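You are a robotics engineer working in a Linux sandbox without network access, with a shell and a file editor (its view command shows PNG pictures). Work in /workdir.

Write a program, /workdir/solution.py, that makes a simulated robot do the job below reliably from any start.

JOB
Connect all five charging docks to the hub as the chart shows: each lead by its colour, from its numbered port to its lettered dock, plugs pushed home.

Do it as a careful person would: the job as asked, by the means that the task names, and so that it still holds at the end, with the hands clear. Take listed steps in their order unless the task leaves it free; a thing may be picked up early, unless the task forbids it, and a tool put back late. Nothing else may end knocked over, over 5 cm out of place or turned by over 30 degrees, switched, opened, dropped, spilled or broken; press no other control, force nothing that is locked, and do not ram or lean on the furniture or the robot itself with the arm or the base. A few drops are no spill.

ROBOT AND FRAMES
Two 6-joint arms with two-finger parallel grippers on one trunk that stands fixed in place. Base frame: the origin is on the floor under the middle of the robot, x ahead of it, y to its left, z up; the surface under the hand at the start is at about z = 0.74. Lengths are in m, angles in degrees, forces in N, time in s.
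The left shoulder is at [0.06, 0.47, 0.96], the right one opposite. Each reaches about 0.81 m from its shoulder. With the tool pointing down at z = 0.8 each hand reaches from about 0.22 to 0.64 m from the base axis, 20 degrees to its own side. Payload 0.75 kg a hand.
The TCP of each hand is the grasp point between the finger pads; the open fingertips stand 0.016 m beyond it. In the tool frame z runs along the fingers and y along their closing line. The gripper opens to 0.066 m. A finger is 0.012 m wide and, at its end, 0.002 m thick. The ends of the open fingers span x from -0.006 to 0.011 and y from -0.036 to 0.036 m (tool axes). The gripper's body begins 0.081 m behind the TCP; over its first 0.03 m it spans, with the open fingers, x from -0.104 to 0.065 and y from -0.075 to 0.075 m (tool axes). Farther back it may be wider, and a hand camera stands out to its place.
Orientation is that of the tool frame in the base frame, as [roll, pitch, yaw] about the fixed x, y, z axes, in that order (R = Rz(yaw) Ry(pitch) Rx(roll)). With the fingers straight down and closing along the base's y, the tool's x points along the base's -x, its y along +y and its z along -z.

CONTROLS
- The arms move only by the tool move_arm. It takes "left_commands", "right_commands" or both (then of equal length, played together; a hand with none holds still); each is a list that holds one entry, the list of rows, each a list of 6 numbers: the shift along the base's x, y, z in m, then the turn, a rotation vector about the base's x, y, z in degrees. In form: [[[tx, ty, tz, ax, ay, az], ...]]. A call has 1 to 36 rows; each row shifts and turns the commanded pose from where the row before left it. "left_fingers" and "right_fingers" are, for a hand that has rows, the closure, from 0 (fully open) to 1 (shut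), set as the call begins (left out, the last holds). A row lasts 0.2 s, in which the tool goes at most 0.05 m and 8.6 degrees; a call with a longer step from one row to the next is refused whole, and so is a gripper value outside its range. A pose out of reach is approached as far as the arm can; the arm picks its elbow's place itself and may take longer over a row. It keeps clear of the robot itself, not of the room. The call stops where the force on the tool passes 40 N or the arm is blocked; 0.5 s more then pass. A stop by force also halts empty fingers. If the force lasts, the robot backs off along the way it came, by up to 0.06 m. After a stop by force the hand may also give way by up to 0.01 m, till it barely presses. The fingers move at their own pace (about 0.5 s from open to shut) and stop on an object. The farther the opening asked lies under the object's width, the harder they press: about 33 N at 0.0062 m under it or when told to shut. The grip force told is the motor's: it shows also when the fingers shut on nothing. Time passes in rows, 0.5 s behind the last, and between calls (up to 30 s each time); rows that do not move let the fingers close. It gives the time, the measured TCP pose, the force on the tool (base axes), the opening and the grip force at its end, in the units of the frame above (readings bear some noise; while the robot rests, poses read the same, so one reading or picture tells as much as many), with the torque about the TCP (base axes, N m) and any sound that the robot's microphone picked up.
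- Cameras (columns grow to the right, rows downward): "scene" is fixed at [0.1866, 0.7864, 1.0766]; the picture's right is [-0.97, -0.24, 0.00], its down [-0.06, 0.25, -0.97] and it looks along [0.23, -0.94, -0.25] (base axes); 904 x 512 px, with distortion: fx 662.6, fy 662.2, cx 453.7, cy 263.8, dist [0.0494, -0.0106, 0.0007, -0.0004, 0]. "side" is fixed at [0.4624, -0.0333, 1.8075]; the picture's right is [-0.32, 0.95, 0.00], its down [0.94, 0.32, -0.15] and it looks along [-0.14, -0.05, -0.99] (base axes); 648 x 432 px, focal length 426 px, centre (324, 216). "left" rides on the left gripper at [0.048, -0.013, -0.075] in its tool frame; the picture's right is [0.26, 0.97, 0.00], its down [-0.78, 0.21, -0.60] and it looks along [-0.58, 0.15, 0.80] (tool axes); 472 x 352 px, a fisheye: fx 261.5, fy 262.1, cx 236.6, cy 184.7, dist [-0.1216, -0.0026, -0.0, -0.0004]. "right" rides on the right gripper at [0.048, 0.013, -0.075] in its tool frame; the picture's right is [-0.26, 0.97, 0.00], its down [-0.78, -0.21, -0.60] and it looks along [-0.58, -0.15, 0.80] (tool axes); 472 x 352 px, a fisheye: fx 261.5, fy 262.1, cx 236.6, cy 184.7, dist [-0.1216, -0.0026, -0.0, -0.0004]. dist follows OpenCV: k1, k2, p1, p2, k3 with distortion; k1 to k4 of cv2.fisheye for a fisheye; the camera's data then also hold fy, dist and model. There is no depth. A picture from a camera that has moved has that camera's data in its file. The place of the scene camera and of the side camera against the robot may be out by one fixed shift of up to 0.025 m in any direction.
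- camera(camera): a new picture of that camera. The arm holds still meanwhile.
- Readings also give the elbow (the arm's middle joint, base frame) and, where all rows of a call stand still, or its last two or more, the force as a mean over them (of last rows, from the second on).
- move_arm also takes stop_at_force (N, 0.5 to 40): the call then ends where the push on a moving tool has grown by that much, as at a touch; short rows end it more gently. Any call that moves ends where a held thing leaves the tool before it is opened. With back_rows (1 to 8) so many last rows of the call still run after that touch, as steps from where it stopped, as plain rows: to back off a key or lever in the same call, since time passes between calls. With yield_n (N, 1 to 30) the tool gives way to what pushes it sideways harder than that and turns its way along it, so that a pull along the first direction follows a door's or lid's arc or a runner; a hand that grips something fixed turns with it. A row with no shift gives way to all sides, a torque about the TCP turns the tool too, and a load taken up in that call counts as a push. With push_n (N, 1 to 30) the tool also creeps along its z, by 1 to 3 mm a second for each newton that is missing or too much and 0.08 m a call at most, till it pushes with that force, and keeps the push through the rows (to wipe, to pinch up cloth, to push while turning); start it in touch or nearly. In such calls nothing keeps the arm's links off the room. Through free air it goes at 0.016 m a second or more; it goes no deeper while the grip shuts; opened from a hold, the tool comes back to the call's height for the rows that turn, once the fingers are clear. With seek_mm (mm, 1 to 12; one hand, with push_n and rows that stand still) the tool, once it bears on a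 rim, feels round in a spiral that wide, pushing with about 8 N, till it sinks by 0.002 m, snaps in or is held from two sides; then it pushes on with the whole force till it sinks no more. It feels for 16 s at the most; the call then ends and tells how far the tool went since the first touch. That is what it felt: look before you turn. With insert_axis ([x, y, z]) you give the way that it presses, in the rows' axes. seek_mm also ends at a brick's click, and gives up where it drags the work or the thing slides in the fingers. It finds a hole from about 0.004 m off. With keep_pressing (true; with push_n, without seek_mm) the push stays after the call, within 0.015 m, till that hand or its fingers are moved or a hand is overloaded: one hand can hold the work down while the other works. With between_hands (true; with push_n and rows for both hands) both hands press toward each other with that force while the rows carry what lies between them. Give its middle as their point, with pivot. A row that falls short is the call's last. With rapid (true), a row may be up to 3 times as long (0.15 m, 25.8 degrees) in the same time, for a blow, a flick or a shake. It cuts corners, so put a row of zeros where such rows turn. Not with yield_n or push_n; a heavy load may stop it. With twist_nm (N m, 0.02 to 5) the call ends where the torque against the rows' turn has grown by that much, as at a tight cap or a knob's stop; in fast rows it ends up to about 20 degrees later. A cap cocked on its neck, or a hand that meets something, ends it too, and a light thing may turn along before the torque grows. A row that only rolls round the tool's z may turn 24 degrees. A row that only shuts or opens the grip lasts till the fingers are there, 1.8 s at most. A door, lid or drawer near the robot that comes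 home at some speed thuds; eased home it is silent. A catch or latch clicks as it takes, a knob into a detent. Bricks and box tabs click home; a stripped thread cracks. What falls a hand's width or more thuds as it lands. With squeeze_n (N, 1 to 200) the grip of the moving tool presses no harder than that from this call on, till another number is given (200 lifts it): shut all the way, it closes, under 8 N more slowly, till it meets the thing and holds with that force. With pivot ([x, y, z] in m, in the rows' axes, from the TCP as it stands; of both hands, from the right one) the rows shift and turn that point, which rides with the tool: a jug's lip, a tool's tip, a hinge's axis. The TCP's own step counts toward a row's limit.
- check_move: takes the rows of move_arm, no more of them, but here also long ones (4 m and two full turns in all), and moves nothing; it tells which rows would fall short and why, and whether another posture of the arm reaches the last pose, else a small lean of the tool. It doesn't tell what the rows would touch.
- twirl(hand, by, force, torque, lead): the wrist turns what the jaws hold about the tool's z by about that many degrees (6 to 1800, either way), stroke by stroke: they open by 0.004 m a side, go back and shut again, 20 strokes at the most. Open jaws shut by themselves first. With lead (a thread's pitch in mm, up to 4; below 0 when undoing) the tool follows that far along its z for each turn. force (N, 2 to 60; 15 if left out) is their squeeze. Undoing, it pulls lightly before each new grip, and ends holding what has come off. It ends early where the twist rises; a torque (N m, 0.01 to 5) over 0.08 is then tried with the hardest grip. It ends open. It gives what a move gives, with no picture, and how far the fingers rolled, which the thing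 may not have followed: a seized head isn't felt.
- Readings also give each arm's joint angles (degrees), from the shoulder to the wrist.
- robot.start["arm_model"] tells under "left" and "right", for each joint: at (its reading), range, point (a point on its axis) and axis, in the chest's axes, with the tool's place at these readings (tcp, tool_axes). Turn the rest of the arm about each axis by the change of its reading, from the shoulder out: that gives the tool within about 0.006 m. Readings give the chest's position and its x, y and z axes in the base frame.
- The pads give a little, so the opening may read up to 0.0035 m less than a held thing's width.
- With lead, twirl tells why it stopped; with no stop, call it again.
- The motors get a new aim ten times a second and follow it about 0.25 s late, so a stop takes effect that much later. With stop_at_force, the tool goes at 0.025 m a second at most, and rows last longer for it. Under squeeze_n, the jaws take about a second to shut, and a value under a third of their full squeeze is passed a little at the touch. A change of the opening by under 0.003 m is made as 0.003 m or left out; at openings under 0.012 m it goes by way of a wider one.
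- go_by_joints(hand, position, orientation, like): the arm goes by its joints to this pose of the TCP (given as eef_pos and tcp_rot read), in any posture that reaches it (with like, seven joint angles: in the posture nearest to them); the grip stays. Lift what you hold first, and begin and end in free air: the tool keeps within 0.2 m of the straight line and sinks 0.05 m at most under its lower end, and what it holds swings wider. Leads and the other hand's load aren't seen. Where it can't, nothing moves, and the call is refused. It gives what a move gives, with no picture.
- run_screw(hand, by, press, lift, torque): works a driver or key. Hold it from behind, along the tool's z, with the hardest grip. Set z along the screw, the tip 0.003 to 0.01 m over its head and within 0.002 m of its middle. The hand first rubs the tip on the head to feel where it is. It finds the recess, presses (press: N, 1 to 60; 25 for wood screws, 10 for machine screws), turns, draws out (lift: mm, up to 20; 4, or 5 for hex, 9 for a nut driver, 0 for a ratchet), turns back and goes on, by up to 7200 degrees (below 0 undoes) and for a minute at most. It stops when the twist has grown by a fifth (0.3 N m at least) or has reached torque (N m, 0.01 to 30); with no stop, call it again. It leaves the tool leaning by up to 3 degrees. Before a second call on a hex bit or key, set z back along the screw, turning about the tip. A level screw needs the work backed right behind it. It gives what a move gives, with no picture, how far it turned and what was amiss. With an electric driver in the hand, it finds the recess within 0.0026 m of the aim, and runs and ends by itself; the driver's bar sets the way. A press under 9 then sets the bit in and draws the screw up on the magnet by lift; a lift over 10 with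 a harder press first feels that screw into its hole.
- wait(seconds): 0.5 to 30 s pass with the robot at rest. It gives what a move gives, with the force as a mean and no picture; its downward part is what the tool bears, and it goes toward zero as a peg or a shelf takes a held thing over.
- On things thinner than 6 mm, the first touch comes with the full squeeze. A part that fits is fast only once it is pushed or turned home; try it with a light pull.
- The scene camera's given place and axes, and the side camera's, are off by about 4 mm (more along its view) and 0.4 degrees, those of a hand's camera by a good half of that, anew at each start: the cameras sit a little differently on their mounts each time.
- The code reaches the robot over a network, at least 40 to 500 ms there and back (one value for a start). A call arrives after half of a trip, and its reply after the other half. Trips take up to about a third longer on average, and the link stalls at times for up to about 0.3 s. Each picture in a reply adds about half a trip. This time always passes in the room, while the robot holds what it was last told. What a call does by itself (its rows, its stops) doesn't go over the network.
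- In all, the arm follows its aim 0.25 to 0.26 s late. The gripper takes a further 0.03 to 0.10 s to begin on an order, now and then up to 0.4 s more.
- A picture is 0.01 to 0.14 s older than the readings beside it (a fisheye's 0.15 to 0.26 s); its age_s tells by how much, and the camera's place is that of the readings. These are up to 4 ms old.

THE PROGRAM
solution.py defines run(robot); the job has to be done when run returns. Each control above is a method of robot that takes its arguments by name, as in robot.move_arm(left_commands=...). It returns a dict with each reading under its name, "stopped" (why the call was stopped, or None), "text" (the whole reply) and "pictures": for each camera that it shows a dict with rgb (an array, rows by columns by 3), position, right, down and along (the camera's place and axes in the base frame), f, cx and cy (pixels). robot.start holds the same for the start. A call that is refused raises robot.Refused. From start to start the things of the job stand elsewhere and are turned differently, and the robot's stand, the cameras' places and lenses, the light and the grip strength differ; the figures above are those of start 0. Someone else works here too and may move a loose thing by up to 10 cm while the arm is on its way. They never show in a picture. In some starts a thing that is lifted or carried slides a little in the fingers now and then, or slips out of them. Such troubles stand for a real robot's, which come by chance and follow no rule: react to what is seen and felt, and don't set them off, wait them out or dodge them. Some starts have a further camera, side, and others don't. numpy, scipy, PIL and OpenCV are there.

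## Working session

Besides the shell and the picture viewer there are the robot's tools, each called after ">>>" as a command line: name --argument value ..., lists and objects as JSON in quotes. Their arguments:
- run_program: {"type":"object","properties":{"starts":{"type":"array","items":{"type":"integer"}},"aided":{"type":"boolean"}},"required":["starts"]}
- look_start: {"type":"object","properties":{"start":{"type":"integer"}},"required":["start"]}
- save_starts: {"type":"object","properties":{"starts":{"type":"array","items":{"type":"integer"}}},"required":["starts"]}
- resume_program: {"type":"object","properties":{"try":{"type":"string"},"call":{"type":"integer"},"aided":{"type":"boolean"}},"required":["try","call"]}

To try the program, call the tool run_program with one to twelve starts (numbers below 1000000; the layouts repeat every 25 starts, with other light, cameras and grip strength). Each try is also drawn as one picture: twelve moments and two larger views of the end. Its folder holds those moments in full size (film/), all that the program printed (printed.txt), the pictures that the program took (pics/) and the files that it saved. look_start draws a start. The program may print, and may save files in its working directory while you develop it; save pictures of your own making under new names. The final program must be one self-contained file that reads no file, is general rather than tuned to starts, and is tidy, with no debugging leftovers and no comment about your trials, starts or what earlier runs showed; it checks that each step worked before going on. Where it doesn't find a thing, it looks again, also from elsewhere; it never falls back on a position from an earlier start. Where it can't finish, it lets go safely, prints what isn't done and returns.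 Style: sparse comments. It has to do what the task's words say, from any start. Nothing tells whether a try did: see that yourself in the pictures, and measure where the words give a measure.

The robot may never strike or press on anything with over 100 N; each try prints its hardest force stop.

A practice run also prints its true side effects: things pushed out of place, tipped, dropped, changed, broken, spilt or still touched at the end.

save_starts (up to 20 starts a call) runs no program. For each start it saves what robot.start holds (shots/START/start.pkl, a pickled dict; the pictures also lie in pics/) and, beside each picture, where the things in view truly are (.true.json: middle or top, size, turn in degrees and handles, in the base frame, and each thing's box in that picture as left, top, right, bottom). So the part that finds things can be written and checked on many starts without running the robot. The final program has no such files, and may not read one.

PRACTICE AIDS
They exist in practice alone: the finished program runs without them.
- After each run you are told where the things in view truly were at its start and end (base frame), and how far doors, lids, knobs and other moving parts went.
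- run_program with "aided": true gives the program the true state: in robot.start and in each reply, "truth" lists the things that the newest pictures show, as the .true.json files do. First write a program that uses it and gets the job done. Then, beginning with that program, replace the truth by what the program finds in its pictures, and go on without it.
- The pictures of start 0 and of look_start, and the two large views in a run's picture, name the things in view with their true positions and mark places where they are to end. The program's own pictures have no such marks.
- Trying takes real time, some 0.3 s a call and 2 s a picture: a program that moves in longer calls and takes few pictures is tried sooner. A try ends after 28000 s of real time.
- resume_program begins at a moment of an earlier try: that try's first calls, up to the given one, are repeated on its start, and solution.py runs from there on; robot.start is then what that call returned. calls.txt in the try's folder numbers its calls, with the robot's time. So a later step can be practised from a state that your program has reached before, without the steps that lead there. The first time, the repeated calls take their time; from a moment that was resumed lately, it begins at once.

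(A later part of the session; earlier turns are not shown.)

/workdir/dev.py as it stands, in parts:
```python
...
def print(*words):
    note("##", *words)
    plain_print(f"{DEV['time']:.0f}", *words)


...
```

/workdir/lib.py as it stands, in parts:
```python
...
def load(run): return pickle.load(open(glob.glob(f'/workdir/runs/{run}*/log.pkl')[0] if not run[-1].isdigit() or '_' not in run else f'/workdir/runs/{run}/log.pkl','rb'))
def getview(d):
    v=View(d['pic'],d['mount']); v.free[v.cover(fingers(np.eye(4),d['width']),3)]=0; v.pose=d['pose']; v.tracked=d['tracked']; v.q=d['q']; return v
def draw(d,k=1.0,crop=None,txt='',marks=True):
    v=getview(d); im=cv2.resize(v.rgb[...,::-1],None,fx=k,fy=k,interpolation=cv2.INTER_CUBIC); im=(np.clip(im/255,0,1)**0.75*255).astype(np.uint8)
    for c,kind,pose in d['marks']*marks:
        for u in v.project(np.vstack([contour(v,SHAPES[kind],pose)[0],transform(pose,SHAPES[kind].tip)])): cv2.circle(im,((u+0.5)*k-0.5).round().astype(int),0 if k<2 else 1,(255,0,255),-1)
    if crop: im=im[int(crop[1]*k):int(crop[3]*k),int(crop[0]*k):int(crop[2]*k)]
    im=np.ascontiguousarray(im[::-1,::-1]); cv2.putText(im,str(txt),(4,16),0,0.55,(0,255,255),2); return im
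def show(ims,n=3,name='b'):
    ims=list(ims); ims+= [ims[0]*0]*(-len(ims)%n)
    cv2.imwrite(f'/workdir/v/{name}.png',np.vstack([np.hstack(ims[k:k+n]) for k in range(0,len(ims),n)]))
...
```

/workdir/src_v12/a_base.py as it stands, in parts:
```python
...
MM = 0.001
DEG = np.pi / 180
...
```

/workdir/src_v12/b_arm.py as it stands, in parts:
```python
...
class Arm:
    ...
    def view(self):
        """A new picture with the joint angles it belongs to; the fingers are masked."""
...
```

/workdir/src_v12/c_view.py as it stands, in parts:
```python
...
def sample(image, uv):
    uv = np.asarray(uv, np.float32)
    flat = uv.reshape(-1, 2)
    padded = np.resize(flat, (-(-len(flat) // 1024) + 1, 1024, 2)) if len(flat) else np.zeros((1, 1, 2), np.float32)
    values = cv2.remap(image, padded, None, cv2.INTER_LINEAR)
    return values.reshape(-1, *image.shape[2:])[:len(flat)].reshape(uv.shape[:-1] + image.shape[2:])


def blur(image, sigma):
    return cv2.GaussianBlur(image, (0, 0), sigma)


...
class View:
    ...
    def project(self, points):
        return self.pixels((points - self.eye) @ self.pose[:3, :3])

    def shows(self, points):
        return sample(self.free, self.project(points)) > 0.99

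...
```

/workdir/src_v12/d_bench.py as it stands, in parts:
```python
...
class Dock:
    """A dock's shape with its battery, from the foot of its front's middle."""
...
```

```bash
cd /workdir; bash lg.sh 043_start271 | head -24; awk '/the white lead.s round plug E/{f=1} f' runs/043_start271/notes.txt | cut -c1-150 | head -75; grep -n "def gap" -B1 -A48 src/g_place.py
```

```text
== 043_start271

yf 1 R22 418 -44 16 via 311.9, 60 , 46 @0
rr A L22 463 40 5 via 391.9, 110 , -26 @1
yf 1 L22 312 63 49 @2
wf 5 R22 436 -177 17 via 391.9, -220 , 14 @3
yr C R22 437 -124 -24 @4
bf 4 R8 416 -311 11 via 311.9, -390 , 50 @5
wf 5 R22 390 -219 9 @6
wr E R22 462 -263 16
## a cable lies across wr
wr E righttug 22 464 -261 -20 via 311.9, -330 , -70 @7
wr E R22 313 -328 -80 @8
## wr has come out
wr E R22 385 -127 -49
## wr is not where it was
## wr cannot be taken up
wr E R22 434 -322 -44
## wr is not where it was
wr E R15 442 -113 40
## wr does not show close by
## wr cannot be taken up
## not done: rf is not home
## not done: rr is not home
the white lead's round plug E right 22 from [ 462. -263.  746.] 16 via None
      [view 49 call 178 t 246 right fit 0.65]
  locate round score 0.76 det 5.7 share 0.93 clutter 0 [ 462.3 -260.4  746.5] -20.6 roll 0.0 moved [0.3 2.6 0.5]
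  cover 5
      [view 50 call 180 t 250 right fit 0.51]
  locate round score 0.76 det 5.7 share 0.78 clutter 0 [ 462.1 -260.1  746.9] -20.0 roll 0.0 moved [-1.9  0.9  0.9]
  cover 24
      [view 51 call 182 t 253 right fit 0.67]
## a cable lies across the white lead's round plug
the white lead's round plug E righttug 22 from [ 464. -261.  746.] -20 via (array([ 311.9, -330. ]), -70)
      [view 52 call 184 t 257 right fit 0.67]
  down [-0.   0.7 -0.7] [-1.2  0.7  2.7]
  tug 5 0.0 w 5.5
      [view 53 call 191 t 268 right fit 0.71]
      [view 54 call 195 t 273 right fit 0.98]
      [over 7]
the white lead's round plug E right 22 from [ 313. -328.  746.] -80 via None
      [view 55 call 198 t 275 right fit 0.59]
  locate round score 0.82 det 5.7 share 0.90 clutter 0 [ 313.4 -327.2  746.5] -79.6 roll 0.0 moved [0.4 0.8 0.5]
  cover 0
      [view 56 call 200 t 277 right fit 0.52]
  locate round score 0.86 det 8.5 share 0.88 clutter 0 [ 313.1 -326.9  746.4] -79.3 roll 0.0 moved [0.1 1.1 0.4]
  cover 0
  down [-0.6 -0.4 -0.6] [ 1.4 -0.2  5.7]
      [view 57 call 205 t 283 right fit 0.87]
  wide 0.45 0.64 [0.2 0.2 3.6 0.  0.5 1.2]
  inspect share 0.64 [ 0.  0.  0. -0.  0.  0.] w 10.6
      [view 58 call 207 t 288 right fit 0.61]
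  wide 0.29 0.30 [-0.  -0.  -0.2 -0.  -0.8  0. ]
  inspect share 0.29 [-0.1  0.  -0.  -0.  -0.1 -0.1] w 10.6
      [view 59 call 209 t 290 right fit 0.60]
  wide 0.31 0.29 [ 2.7  0.  -0.  -0.   0.1  0.8]
  inspect share 0.31 [ 1.9  0.   0.2  0.  -0.4  0.3] w 10.6
   aim [0. 0. 0.] tip [-3.8  0.3  0.9] lead [ 0. -0.  1.] 0.0
   touch [-0.5  0.9  0. ]
    push 4 [0.1 0.9 0.2] [-5.3  1.2 -0.5]  
    push 12 [ 1.1  0.9 -0. ] [-10.9   1.8  -2. ]  
    push 17 [ 3.   0.8 -0.2] [-14.6   0.   -1.8]  
    push 21 [6.7 1.  0.3] [-13.4   2.   -4.8] SNAP 
   home [6.9 0.8 0.3] [-3.4  0.8  2.1]
      [view 60 call 220 t 303 right fit 0.63]
  gap white round share 0.23 colour 0.81 [-5.9  0.6 -0.1]
      [over 8]
      [view 61 call 223 t 305 right fit 0.59]
  gap white round share 0.22 colour 0.83 [-5.6  0.4 -0. ]
      [view 62 call 225 t 307 right fit 0.65]
  gap white round share 0.15 colour 1.00 [-7.  -1.  -0.1]
      [view 63 call 227 t 309 right fit 0.60]
  gap white round share 0.28 colour 0.78 [-5.8  0.3 -0.1]
## the white lead's round plug has come out
      [view 64 call 229 t 312 right fit 0.58]
      [view 65 call 231 t 314 right fit 0.58]
      [view 66 call 233 t 317 right fit 0.70]
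      [view 67 call 235 t 319 right fit 0.69]
      [view 68 call 237 t 323 right fit 0.93]
      [view 69 call 239 t 325 right fit 0.71]
      [view 70 call 241 t 328 right fit 0.63]
      [view 71 call 243 t 332 right fit 0.61]
      [view 72 call 245 t 335 right fit 0.69]
      [view 73 call 247 t 337 right fit 0.63]
      [view 74 call 249 t 341 right fit 0.63]
      [view 75 call 251 t 345 right fit 0.64]
      [view 76 call 253 t 348 right fit 0.60]
      [view 77 call 255 t 352 right fit -inf]
      [view 78 call 257 t 356 right fit 0.65]
      [view 79 call 259 t 360 right fit -inf]
      [view 80 call 261 t 363 right fit -inf]
      [view 81 call 263 t 367 right fit 0.69]
      [view 82 call 265 t 371 right fit -inf]
      [view 83 call 267 t 375 right fit 0.75]
      [view 84 call 269 t 377 right fit 0.71]
      [view 85 call 271 t 380 right fit 0.94]
      [view 86 call 273 t 384 right fit 0.68]
      [view 87 call 275 t 387 right fit 0.74]
      [view 88 call 278 t 396 left fit 0.69]
205-
206:    def gap(self, view, plug):
207-        """How far a plug stands out from being home; None if it does not show at its socket."""
208-        spread = [3 * MM, 0.7 * MM, 0.5 * MM, 1 * DEG, 1.5 * DEG, 1.5 * DEG]
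209-        fits = [fit_plug(view, self.neutral[view.arm], plug.colour, plug.kind, shifted(self.seated(plug), -out * MM * X),
210-                         spread, reaches=(4, 3, 2, 2)) for out in (0, 3.5, 7)]
211-        pose, share = max(fits, key=itemgetter(1))
212-        note("  gap", plug.colour, plug.kind, f"share {share:.2f} colour {self.colouring(view, plug):.2f}", (pose - self.seated(plug))[:3, 3] * 1000)  # dev
213-        mark(view, plug, pose)  # dev
214-        return self.seated(plug)[0, 3] - pose[0, 3] if share > 0.35 else None
215-
216-    def clutter(self, colour, lying, half=20):
217-        """Square millimetres of a lead on a lying plug or where the fingers come down beside it."""
218-        points = transform(lying, np.mgrid[-12:13, -half:half + 1, :1].reshape(3, -1).T * MM)
219-        return float(sample(self.cables[colour], Plan.cells(points)).sum())
220-
221-    def snags(self, plug, pose):
222-        """Square millimetres of other leads between the fingers when they come down on a plug's cable, if that is there."""
223-        cells = Plan.cells(transform(pose, np.mgrid[-8:9, -10:11, :1].reshape(3, -1).T * MM))
224-        areas = {colour: sample(layer, cells).sum() for colour, layer in self.cables.items()}
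225-        return sum(areas.values()) - areas[plug.colour] if areas[plug.colour] > 25 else np.inf
226-
227-    def trail(self, plug, lying):
228-        """Follows a plug's cable; gives its pose for each 5 mm from the plug's middle on."""
229-        layer, bends = blur(self.cables[plug.colour], 1.5), np.radians([0, -8, 8, -18, 18, -32, 32])
230-        starts = transform(lying, [(-0.025, aside * MM, 0) for aside in (0, -2, 2, -4, 4)])
231-        paths, scores = np.c_[starts[:, :2], np.full(5, heading(lying))][:, None], np.array([0, -0.05, -0.05, -0.2, -0.2])
232-        for _ in range(34):
233-            yaws = paths[:, -1, 2:] + bends
234-            ends = np.dstack([paths[:, -1, :1] - 0.005 * np.cos(yaws), paths[:, -1, 1:2] - 0.005 * np.sin(yaws), yaws]).reshape(-1, 3)
235-            scores = (scores[:, None] - 1.5 * bends ** 2).ravel() + sample(layer, Plan.cells(ends))
236-            order = np.argsort(-scores)
237-            kept = order[np.sort(np.unique(np.round(ends[order] / (2 * MM, 2 * MM, 0.2)), axis=0, return_index=True)[1])[:600]]
238-            paths, scores = np.concatenate([paths[kept // len(bends)], ends[kept, None]], 1), scores[kept]
239-        yaws = gaussian_filter1d(paths[0, :, 2], 1, mode="nearest")
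240-        return [lying] * 5 + [plug.shape.lying(x, y, yaw) for (x, y, _), yaw in zip(paths[0], yaws)]
241-
242-    def survey(self):
243-        """Finds the hub and the docks, reads their labels and the chart, and gives each plug its socket."""
244-        for arm in self.arms:
245-            self.park(arm)
246-            arm.mount = fit_mount(arm.picture(), arm.nominal)
247-        views, chart = [], None
248-        for ahead, aside, rise in ((0, 0, 0), (0.03, 0.06, -0.03), (-0.02, -0.05, 0.02), (0.05, 0.12, -0.05)):
249-            for arm in self.arms:
250-                for x, y, z, pitch in ((0.33, 0.06, 0.93, 35), (0.38, 0.05, 0.95, 70), (0.31, 0.05, 0.93, 20),
251-                                       (0.33, 0.22, 0.93, 25), (0.33, 0.38, 0.93, 20)):
252-                    if pitch > 60 and (chart or not self.bench.parts):
253-                        continue
254-                    self.travel(arm, tool_pose((x + ahead, (y + aside) * arm.sign, z + rise), 0, pitch * DEG))
```

```bash
cd /workdir && cat ov.py | head -20; python3 ov.py 4 043_start271:49,50,57,58,60,61,62,63; grep -n "def colouring" -A10 src/g_place.py; grep -n "def fit_plug" -A50 src/e_plugs.py; grep -h "  gap white" runs/0{39,40,42,43}_*/notes.txt | awk '{print $3,$5,$7}' | sort | awk '{printf "%s %s/%s; ",substr($1,1,1),$2,$3}'
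```

```text
exec(open('/workdir/lib.py').read())
ims=[]
for a in sys.argv[2:]:
    run,idx=a.split(':'); D=load(run); O=D['over']
    for i in (range(len(O)) if idx=='all' else [int(i) for i in idx.split(',')]):
        pic=D['start']['pictures']['side']; P=np.moveaxis(np.mgrid[0.60:0.14:-0.0018,0.56:-0.56:-0.0018,0.745:0.746][...,0],0,-1)-pic['position']
        u=(P@pic['right'])/(P@pic['along'])*pic['f']+pic['cx']; v=(P@pic['down'])/(P@pic['along'])*pic['f']+pic['cy']
        im=cv2.remap(np.ascontiguousarray(O[i][...,::-1]),np.float32(u),np.float32(v),cv2.INTER_CUBIC); cv2.putText(im,f'{run[4:]}:{i}',(4,250),0,0.5,(0,255,255),2); im[:2]=0; im[:,:2]=0; ims.append(im)
show(ims,int(sys.argv[1]))
199:    def colouring(self, view, plug):
200-        """How much of its colour shows where a plug is when home; 1 if that place is not in plain sight."""
201-        top = transform(self.seated(plug), np.mgrid[-12:9:2, -3:4:3, 3:4].reshape(3, -1).T * MM)
202-        if np.linalg.norm(top[0] - view.eye) > 0.2 or not view.shows(top).all():
203-            return 1
204-        return likeness(sample(view.rgb, view.project(top)), self.neutral[view.arm], plug.colour).mean()
205-
206-    def gap(self, view, plug):
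207-        """How far a plug stands out from being home; None if it does not show at its socket."""
208-        spread = [3 * MM, 0.7 * MM, 0.5 * MM, 1 * DEG, 1.5 * DEG, 1.5 * DEG]
209-        fits = [fit_plug(view, self.neutral[view.arm], plug.colour, plug.kind, shifted(self.seated(plug), -out * MM * X),
220:def fit_plug(view, neutral, colour, kind, expected, spread, start=None, reaches=(7, 5, 3, 2, 2)):
221-    """Fits a plug's pose to its silhouette; spread is the doubt along and about its own axes.
222-
223-    Gives the pose and the share of the silhouette that fits.
224-    """
225-    pose, prior, share = expected if start is None else start, np.diag(np.asarray(spread) ** -2.0), 0
226-    soft = 16 * np.sqrt(view.rgb)
227-    for reach in reaches:
228-        points, tangents, outward = contour(view, SHAPES[kind], pose)
229-        if len(points) < 12:
230-            return expected, 0
231-        uv, normal = view.normals(points, tangents, outward)
232-        steps, lines = across(uv, normal, reach)
233-        profile = sample(soft, lines).mean(0)
234-        own = likeness((profile / 16) ** 2, neutral, colour)
235-        beyond = 1 - np.roll(own, -9, 1)
236-        if colour == "white":
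237-            beyond = np.maximum(beyond, 0.7 * ramp(np.roll(profile, 9, 1) / (np.roll(profile, -9, 1) + 1), 1.05, 1.2)[..., 0])
238-        change = 4 * np.linalg.norm(gaussian_filter1d(profile, 2.5, axis=1, order=1), axis=2)
239-        offset, height = peak(steps, change * gaussian_filter1d(np.roll(own, 9, 1) * beyond, 3), reach)
240-        target, local = uv + offset[:, None] * normal, transform(inverse(pose), points)
241-        for _ in range(3):
242-            residual, gradient = view.misfit(transform(pose, local), target, normal)
243-            gradient = gradient @ pose[:3, :3]
244-            jacobian = np.c_[gradient, np.cross(local, gradient)]
245-            weight = np.minimum(height / 5, 1) ** 2 * robust(residual, 0.7 * reach)
246-            away = twist(np.eye(4), inverse(expected) @ pose)
247-            step = -np.linalg.solve((jacobian.T * weight) @ jacobian + prior, jacobian.T @ (weight * residual) + prior @ away)
248-            pose = pose @ twisted(np.eye(4), step)
249-        share = weight.mean()
250-    return pose, share
f 0.59/1.00; f 0.62/1.00; f 0.62/1.00; f 0.62/1.00; f 0.63/1.00; f 0.65/1.00; f 0.65/1.00; f 0.66/1.00; f 0.68/1.00; f 0.69/1.00; f 0.71/1.00; f 0.71/1.00; f 0.73/1.00; f 0.74/1.00; f 0.74/1.00; f 0.74/1.00; f 0.75/1.00; f 0.76/1.00; f 0.77/1.00; f 0.77/1.00; f 0.77/1.00; f 0.78/1.00; f 0.78/1.00; f 0.78/1.00; f 0.78/1.00; f 0.79/1.00; f 0.79/1.00; f 0.80/1.00; f 0.80/1.00; f 0.80/1.00; f 0.80/1.00; f 0.81/1.00; f 0.82/1.00; f 0.82/1.00; f 0.82/1.00; f 0.83/1.00; f 0.84/1.00; f 0.84/1.00; f 0.84/1.00; f 0.84/1.00; f 0.85/1.00; r 0.15/1.00; r 0.22/0.83; r 0.23/0.81; r 0.28/0.78; r 0.39/1.00; r 0.40/1.00; r 0.42/1.00; r 0.43/1.00; r 0.47/1.00; r 0.47/1.00; r 0.48/1.00; r 0.49/1.00; r 0.50/1.00; r 0.52/1.00; r 0.53/1.00; r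 0.54/1.00; r 0.55/1.00; r 0.56/1.00; r 0.59/1.00; r 0.59/1.00; r 0.61/1.00; r 0.62/1.00; r 0.62/1.00; r 0.62/1.00; r 0.64/1.00; r 0.65/1.00; r 0.66/1.00; r 0.66/1.00; r 0.66/1.00; r 0.67/1.00; r 0.67/1.00; r 0.69/1.00; r 0.69/1.00; r 0.69/1.00; r 0.70/1.00; r 0.70/1.00; r 0.70/1.00; r 0.71/1.00; r 0.71/1.00; r 0.71/1.00; r 0.71/1.00; r 0.72/1.00; r 0.72/1.00; r 0.73/1.00; r 0.73/1.00; r 0.73/1.00; r 0.73/1.00; r 0.73/1.00; r 0.73/1.00; r 0.74/1.00; r 0.76/1.00; r 0.77/1.00; r 0.81/1.00; r 0.82/1.00; r 0.83/1.00; r 0.83/1.00; r 0.86/1.00; r 0.88/1.00; Traceback (most recent call last):
  File "/workdir/ov.py", line 8, in <module>
    im=cv2.remap(np.ascontiguousarray(O[i][...,::-1]),np.float32(u),np.float32(v),cv2.INTER_CUBIC); cv2.putText(im,f'{run[4:]}:{i}',(4,250),0,0.5,(0,255,255),2); im[:2]=0; im[:,:2]=0; ims.append(im)
                                      ~^^^
IndexError: list index out of range
```

View /workdir/v/b.png

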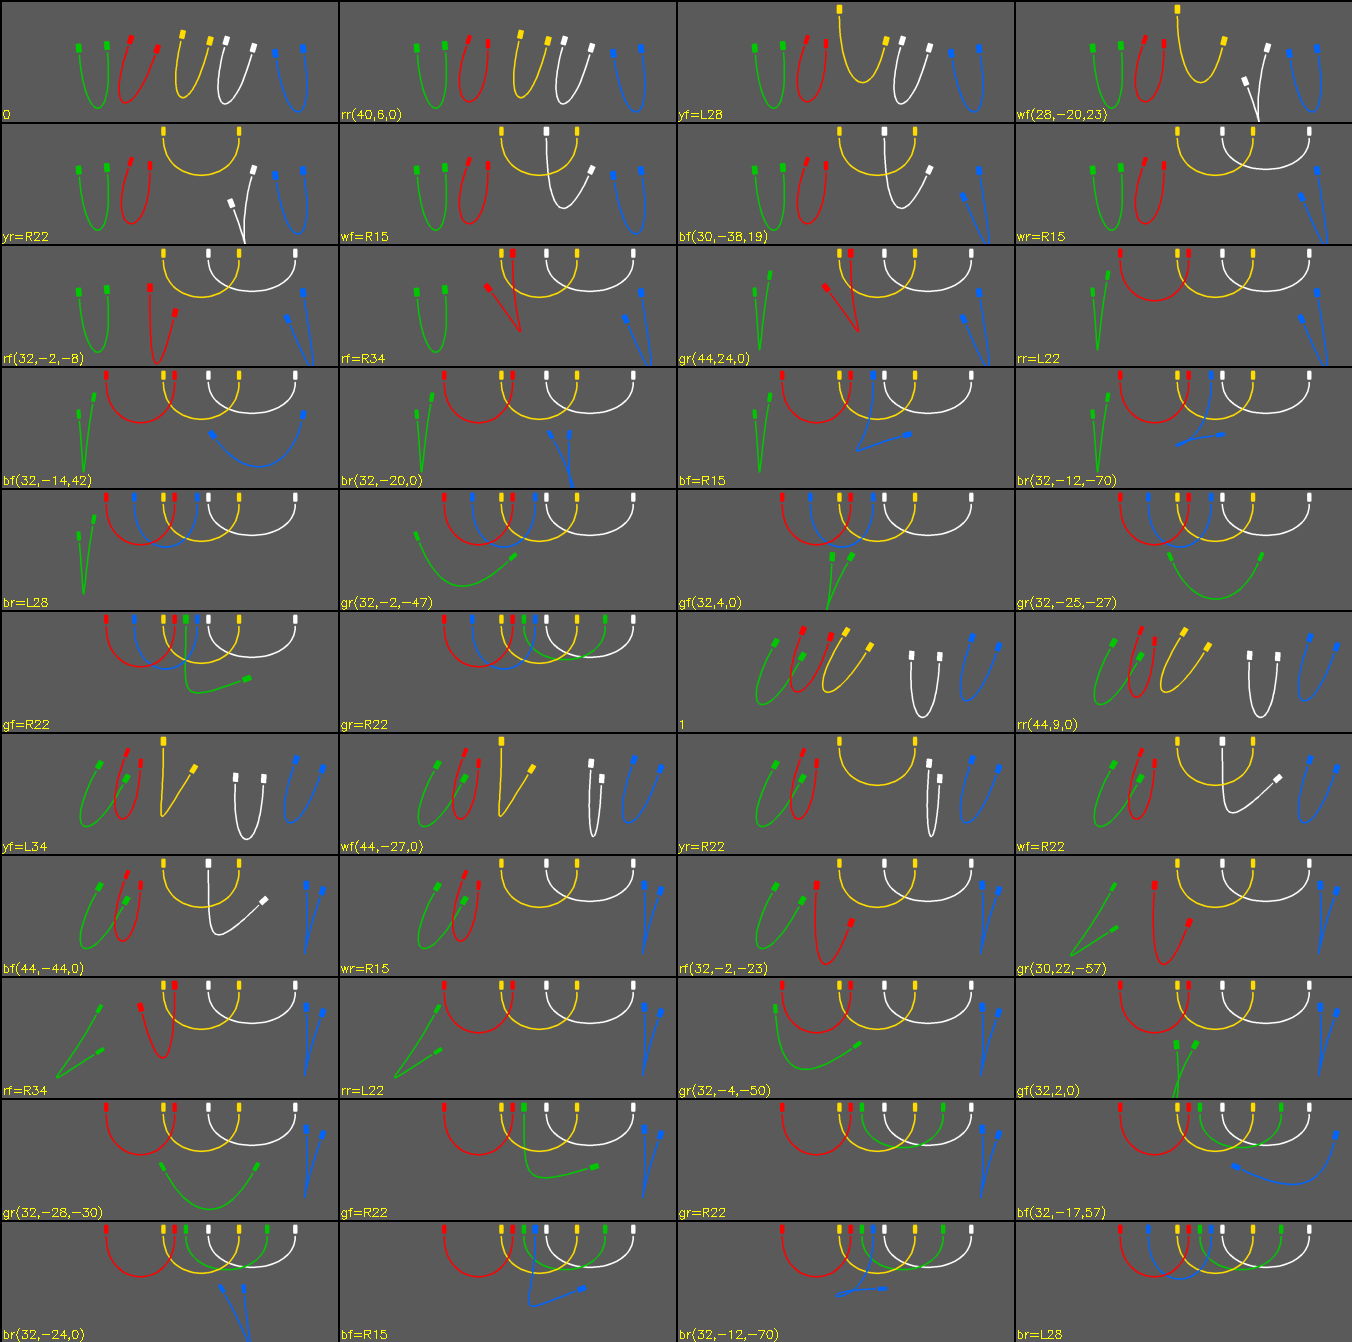

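```bash
cd /workdir && cat dev.py | sed -n 1,125p; sed -n 8,40p lib.py
```

```text
import pickle, time, traceback
np.set_printoptions(precision=1, suppress=True, linewidth=200)
DEV = dict(views=[], calls=0, time=0, over=[])
LIMIT = 1250


LOG = open("notes.txt", "w")
plain_print = print


def note(*words):
    plain_print(*[round(w, 1) if isinstance(w, float) else w for w in words], flush=True, file=LOG)


def print(*words):
    note("##", *words)
    plain_print(f"{DEV['time']:.0f}", *words)


def overtime():
    return DEV["time"] > LIMIT


def overhead():
    try:
        rgb = DEV["robot"].camera(camera="side")["pictures"]["side"]["rgb"]
    except Exception:
        return
    DEV["calls"] += 1
    DEV["over"].append(rgb)
    note(f"      [over {len(DEV['over']) - 1}]")


def keep(work, view):
    view.index = len(DEV["views"])
    note(f"      [view {view.index} call {DEV['calls']} t {DEV['time']:.0f} {view.arm.side} fit {view.fit:.2f}]")
    DEV["views"].append(dict(pic=DEV["pic"], truth=DEV["truth"], side=view.arm.side, q=view.q, pose=view.pose, mount=view.arm.mount,
                             width=view.arm.width, tracked=view.tracked, state=work.bench.state.copy(), cov=work.bench.cov.astype(np.float32),
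                             places=work.bench.places(), marks=[], home=[(p.colour, p.kind) for p in work.plugs if p.home],
                             seen={(p.colour, p.kind): p.seen.pose for p in work.plugs if p.seen}, neutral=work.neutral.get(view.arm)))


def mark(view, plug, pose):
    DEV["views"][view.index]["marks"].append((plug.colour, plug.kind, pose))


class Spy:
    def __init__(self, robot):
        self.robot, self.start, self.Refused = robot, robot.start, robot.Refused
        DEV["robot"] = robot

    def camera(self, camera):
        reply = self.robot.camera(camera=camera)
        DEV["pic"], DEV["truth"] = reply["pictures"][camera], reply.get("truth")
        DEV["calls"] += 1
        return reply

    def go_by_joints(self, **options):
        print("      !! go_by_joints")
        return self.robot.go_by_joints(**options)

    def move_arm(self, **options):
        reply = self.robot.move_arm(**options)
        DEV["calls"] += 1
        DEV["time"] = reply.get("time", 0)
        for line in reply["text"].splitlines():
            if "heard" in line and "snap" not in line or "out of reach" in line:
                print("      !!", line)
        if reply.get("stopped"):
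            side = "left" if "left_commands" in options else "right"
            note("      STOP", DEV["calls"], side, reply["stopped"], np.array(reply[side + "_eef_pos"]) * 1000, reply[side + "_joint angles"], reply[side + "_wrist_force"])
        return reply


plain_run = run


def run(robot):
    try:
        plain_run(Spy(robot))
    except Exception:
        traceback.print_exc()
        print(traceback.format_exc())
    start = {k: v for k, v in robot.start.items()}
    pickle.dump(dict(views=DEV["views"], start=start, over=DEV["over"]), open("log.pkl", "wb"))
    print("calls", DEV["calls"], "time", DEV["time"], "cpu", time.process_time())
OFF={0:-.05,1:-.05,16:-.05,23:-.05,9:-.1,10:.05,20:.05,12:.1,18:.1}
def load(run): return pickle.load(open(glob.glob(f'/workdir/runs/{run}*/log.pkl')[0] if not run[-1].isdigit() or '_' not in run else f'/workdir/runs/{run}/log.pkl','rb'))
def getview(d):
    v=View(d['pic'],d['mount']); v.free[v.cover(fingers(np.eye(4),d['width']),3)]=0; v.pose=d['pose']; v.tracked=d['tracked']; v.q=d['q']; return v
def draw(d,k=1.0,crop=None,txt='',marks=True):
    v=getview(d); im=cv2.resize(v.rgb[...,::-1],None,fx=k,fy=k,interpolation=cv2.INTER_CUBIC); im=(np.clip(im/255,0,1)**0.75*255).astype(np.uint8)
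    for c,kind,pose in d['marks']*marks:
        for u in v.project(np.vstack([contour(v,SHAPES[kind],pose)[0],transform(pose,SHAPES[kind].tip)])): cv2.circle(im,((u+0.5)*k-0.5).round().astype(int),0 if k<2 else 1,(255,0,255),-1)
    if crop: im=im[int(crop[1]*k):int(crop[3]*k),int(crop[0]*k):int(crop[2]*k)]
    im=np.ascontiguousarray(im[::-1,::-1]); cv2.putText(im,str(txt),(4,16),0,0.55,(0,255,255),2); return im
def show(ims,n=3,name='b'):
    ims=list(ims); ims+= [ims[0]*0]*(-len(ims)%n)
    cv2.imwrite(f'/workdir/v/{name}.png',np.vstack([np.hstack(ims[k:k+n]) for k in range(0,len(ims),n)]))
def plugtruth(d): return {tuple(t['name'].split()[:2]):t for t in d['truth'] or [] if 'plug' in t['name']}
def getplan(d):
    v=getview(d); pl=d['places']; st=[b+p for part,p in zip([Hub]+[Dock]*5,pl) for b in part.BODIES]; return Plan(v,pl[:,0].min(),st)
```

```bash
cd /workdir && python3 - <<'E'
import glob,cv2,numpy as np,os
fs=sorted(glob.glob('runs/043_start271/pics/*_right.png'),key=lambda f:int(os.path.basename(f).split('_')[0]))
n=[int(os.path.basename(f).split('_')[0]) for f in fs]; print([k for k in n if 175<k<250])
E
```

```text
[180, 182, 184, 193, 206, 209, 212, 214, 216, 224, 228, 231, 233, 239, 241, 243]
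```

```bash
cd /workdir && cat > q3.py <<'E'
exec(open('/workdir/lib.py').read())
D=load('043_start271'); show([draw(D['views'][i],1.5,(60,20,410,300),i,i not in (61,)) for i in (49,50,58,59,60,61,62,63)],4)
for i in (50,60,63): print(D['views'][i]['neutral'])
E
python3 q3.py; sed -n 1,52p src/e_plugs.py
```

```text
[132.1 133.8 132.9]
[137.7 139.5 139.7]
[171.1 162.  152.7]


# ---------------------------------------------------------------- plugs

# Tints as log(red / green), log(blue / green), against the table's.
TINTS = {"red": (1.18, -0.17), "yellow": (0.31, -1.35), "green": (-0.72, -0.52), "blue": (-0.39, 0.53),
         "white": (0.09, -0.1)}


def turned(*rings):
    """A body of revolution about x, from (x, radius) in mm."""
    angles = np.arange(20) * 18 * DEG
    return np.array([(x, r * np.cos(a), r * np.sin(a)) for x, r in rings for a in angles]) * MM


class Shape:
    """A plug, from the middle of its grip; its tip points along x."""

    def __init__(self, grip, tip, width, height, rise):
        self.grip, self.tip, self.width, self.lift, self.rise = grip, X * tip * MM, width * MM, height * MM / 2, rise
        self.bodies = [grip, turned((-14, 3.95), (-23, 2.85))]
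        self.stub = turned((-23, 2), (-38, 2))
        self.rear = np.minimum(grip, (-8 * MM, 1, 1))
        self.travel, self.gripped = (tip - 14.4) * MM, (width - 1.2) * MM

    def lying(self, x, y, yaw, roll=0.0):
        return frame((x, y, TABLE + self.lift + 0.4 * self.width * abs(np.sin(roll))), rot(yaw * Z) @ rot(roll * X))


ROUNDING = 1.5 * unit(np.array([step for step in np.ndindex(3, 3, 3) if step != (1, 1, 1)]) - 1.0)
SHAPES = {"flat": Shape((box((-12.3, -6.8, -3.15), (12.3, 6.8, 3.15))[:, None] + ROUNDING).reshape(-1, 3) * MM, 21.4, 17, 10, 0.1),
          "round": Shape(turned((-14.2, 5.1), (-13.5, 5.8), (-8, 6.2), (8, 6.2), (13.5, 5.8), (14.2, 5.1)), 20.2, 12, 12, 0.3)}


def tint(rgb, neutral):
    level = np.log((rgb + 5) / (neutral + 5))
    return level[..., ::2] - level[..., 1:2]


def likeness(rgb, neutral, colour):
    """How surely, from 0 to 1, pixels have a lead's colour."""
    shade, wanted = tint(rgb, neutral), np.array(TINTS[colour], np.float32)
    share, size = shade @ wanted / (wanted @ wanted), np.linalg.norm(shade, axis=-1)
    lit = ramp(rgb.max(-1) / neutral.max(-1), 0.2, 0.32)
    if colour == "white":
        return ramp(share, 0.2, 0.55) * ramp(size, 0.42, 0.3) * ramp(rgb[..., 1] / neutral[..., 1], 0.33, 0.45)
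    return ramp(share, 0.22, 0.5) * ramp(share * np.linalg.norm(wanted) / (size + 1e-6), 0.82, 0.92) * lit


class Sighting:
    """A plug seen on the table; flatness is the evidence that it is flat rather than round."""
    GUESS, FAINT, SURE = 0.5, 0.58, 0.72
```

View /workdir/v/b.png

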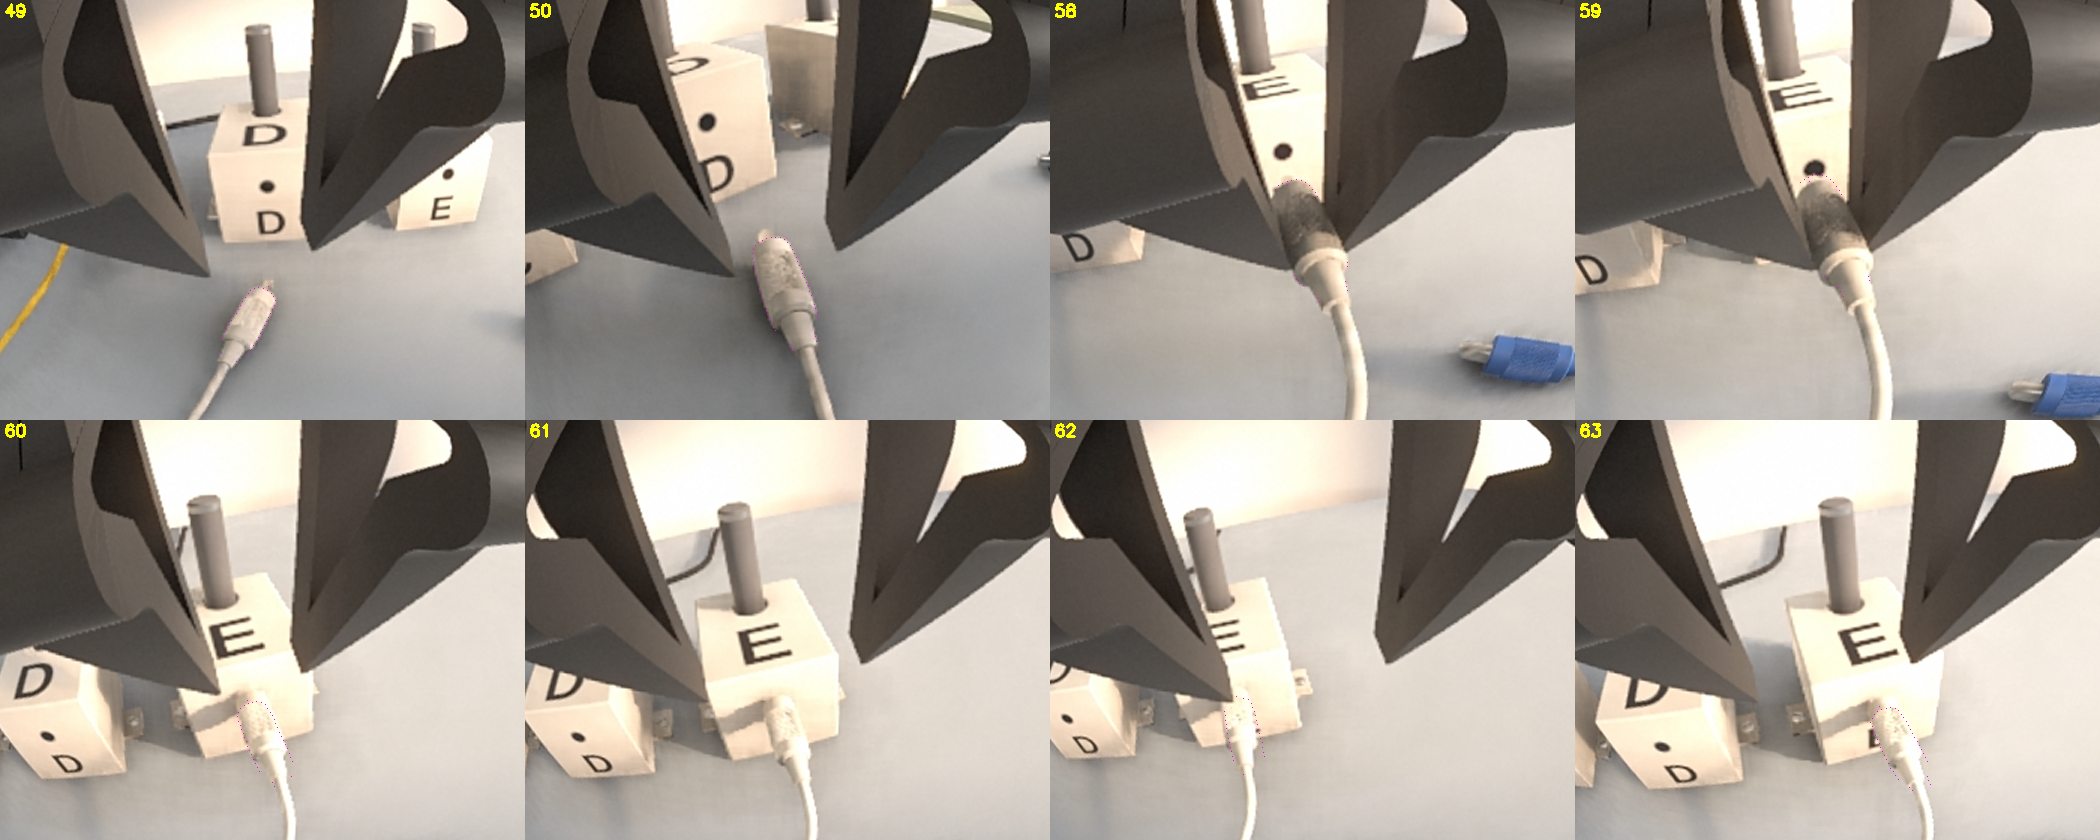

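```bash
cd /workdir && cat > q4.py <<'E'
exec(open('/workdir/lib.py').read())
def hole(view,mouth):
    a=np.arange(12)*30*DEG; ring=np.c_[0*a,np.cos(a),np.sin(a)]
    pts=mouth+np.mgrid[:1,-2:3,-2:3].reshape(3,-1).T*MM
    if np.linalg.norm(mouth-view.eye)>0.2 or not view.shows(pts).all(): return None
    g=blur(view.rgb.mean(2),1)
    return sample(g,view.project(pts)).min()/np.median(sample(g,view.project(mouth+ring*8*MM)))
S,E=[],[]
for r in sorted(glob.glob('runs/0[34][0-9]_start*/log.pkl'))[-26:]:
    D=pickle.load(open(r,'rb'))
    for i,d in enumerate(D['views']):
        if len(d['places'])<6 or not d['tracked']: continue
        order=1+np.argsort(-d['places'][1:,1]); 
        if ('white','round') in d['home'] and any(m[:2]==('white','round') for m in d['marks']):
            v=getview(d); S.append((hole(v,d['places'][order[4]]+Dock.SOCKETS[0]),r[5:17],i))
        if ('white','round') in d['home'] and ('green','round') not in d['home'] and any(m[:2]==('white','round') for m in d['marks']):
            v=getview(d); E.append((hole(v,d['places'][order[3]]+Dock.SOCKETS[0]),r[5:17],i))
        if ('yellow','round') in d['home'] and ('green','round') not in d['home'] and any(m[:2]==('yellow','round') for m in d['marks']):
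            v=getview(d); E.append((hole(v,d['places'][order[3]]+Dock.SOCKETS[0]),r[5:17],i))
for n,L in (('seated',S),('empty',E)):
    x=sorted(l for l in L if l[0] is not None); print(n,len(L),len(x),np.round([l[0]*100 for l in x]),x[:2],x[-2:])
E
python3 q4.py; grep -n "class Dock" -A14 src/d_bench.py; sed -n 5,40p src/g_place.py; for r in runs/0{39,40,42,43}_*; do awk '/^the /{w=($2=="white")} w&&/inspect share/{print $3}' $r/notes.txt; done | sort | head -30 | tr '\n' ' '
```

```text
seated 60 51 [ 63.  66.  67.  69.  70.  71.  71.  72.  73.  73.  74.  78.  80.  80.  82.  82.  82.  84.  85.  85.  86.  86.  86.  87.  87.  88.  88.  89.  90.  90.  90.  91.  92.  94.  94.  94.  95.  95.  96.
  96.  97.  97.  98.  98.  98.  98.  99.  99.  99. 102. 110.] [(np.float32(0.63430715), '042_start268', 91), (np.float32(0.6617529), '040_start204', 129)] [(np.float32(1.0196767), '039_start203', 124), (np.float32(1.0966461), '042_start293', 273)]
empty 53 53 [18. 18. 19. 20. 20. 20. 20. 21. 21. 21. 21. 22. 22. 22. 22. 22. 22. 23. 23. 23. 23. 23. 24. 24. 24. 25. 25. 25. 25. 25. 25. 25. 26. 26. 26. 26. 26. 26. 26. 27. 28. 28. 28. 29. 29. 30. 31. 31. 32.
 32. 32. 35. 35.] [(np.float32(0.17754467), '043_start271', 61), (np.float32(0.17952393), '043_start271', 60)] [(np.float32(0.34630293), '039_start228', 60), (np.float32(0.35153875), '039_start228', 32)]
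35:class Dock:
36-    """A dock's shape with its battery, from the foot of its front's middle."""
37-    LOW, HIGH = np.array([[0, -25.6, 0], [63.3, 25.6, 50.2]]) * MM
38-    SOCKETS = np.array([(0, 0, 32.4)]) * MM
39-    BODIES = [box(LOW, HIGH), box((40, -7, 50), (54, 7, 100)) * MM]
40-    LABELS, LABEL_PLACES = "ABCDE", [((18.5, 0, 17.8), X, 23), ((0, 0, -21.1), Z, 14.6)]
41-    KIND = "round"
42-
43-    @classmethod
44-    def edges(cls):
45-        edges = box_edges(cls.LOW, cls.HIGH, 1)
46-        for angle in np.arange(12) * 30 * DEG:
47-            outward = rot(angle * X) @ Y
48-            point, tangent = cls.SOCKETS[0] + 2.9 * MM * outward, np.cross(X, outward) * MM
49-            edges.append(straight_edge(point - tangent, point + tangent, 1, outward, -X))
class Plug:
    PATIENCE = 8

    def __init__(self, colour, kind):
        self.colour, self.kind, self.shape = colour, kind, SHAPES[kind]
        self.partner = self.part = self.offset = self.seen = self.last = None
        self.home = self.doubted = self.covered = self.handled = False
        self.failures = self.asides = self.tugs = self.relaid = 0
        self.tried, self.mishaps = [], Counter()

    @property
    def given_up(self):
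        return self.failures >= self.PATIENCE

    def swap_ends(self):
        """Notes that what was taken for this plug is the lead's other one."""
        for end in (self, self.partner):
            if end.seen:
                end.seen.flatness = -3 if end.kind == "flat" else 3

    def __str__(self):
        return f"the {self.colour} lead's {self.kind} plug"


def hull_points(corners, count):
    """Points along all lines between the corners."""
    shares = np.linspace(0, 1, count)[:, None]
    return np.concatenate([a + shares * (b - a) for k, a in enumerate(corners) for b in corners[:k]])


class Workplace:
    """Keeps track of the hub, the docks, the plugs and the cables, and moves the arms between them."""
    CRUISE = 0.825
    BODY = np.mgrid[-104:66:13, -75:76:12.5, -81:-112:-30].reshape(3, -1).T * MM

    def __init__(self, robot):
0.29 0.31 0.33 0.35 0.36 0.39 0.40 0.46 0.46 0.47 0.48 0.48 0.49 0.49 0.49 0.50 0.50 0.51 0.51 0.51 0.51 0.51 0.52 0.52 0.52 0.52 0.52 0.52 0.53 0.53 
```

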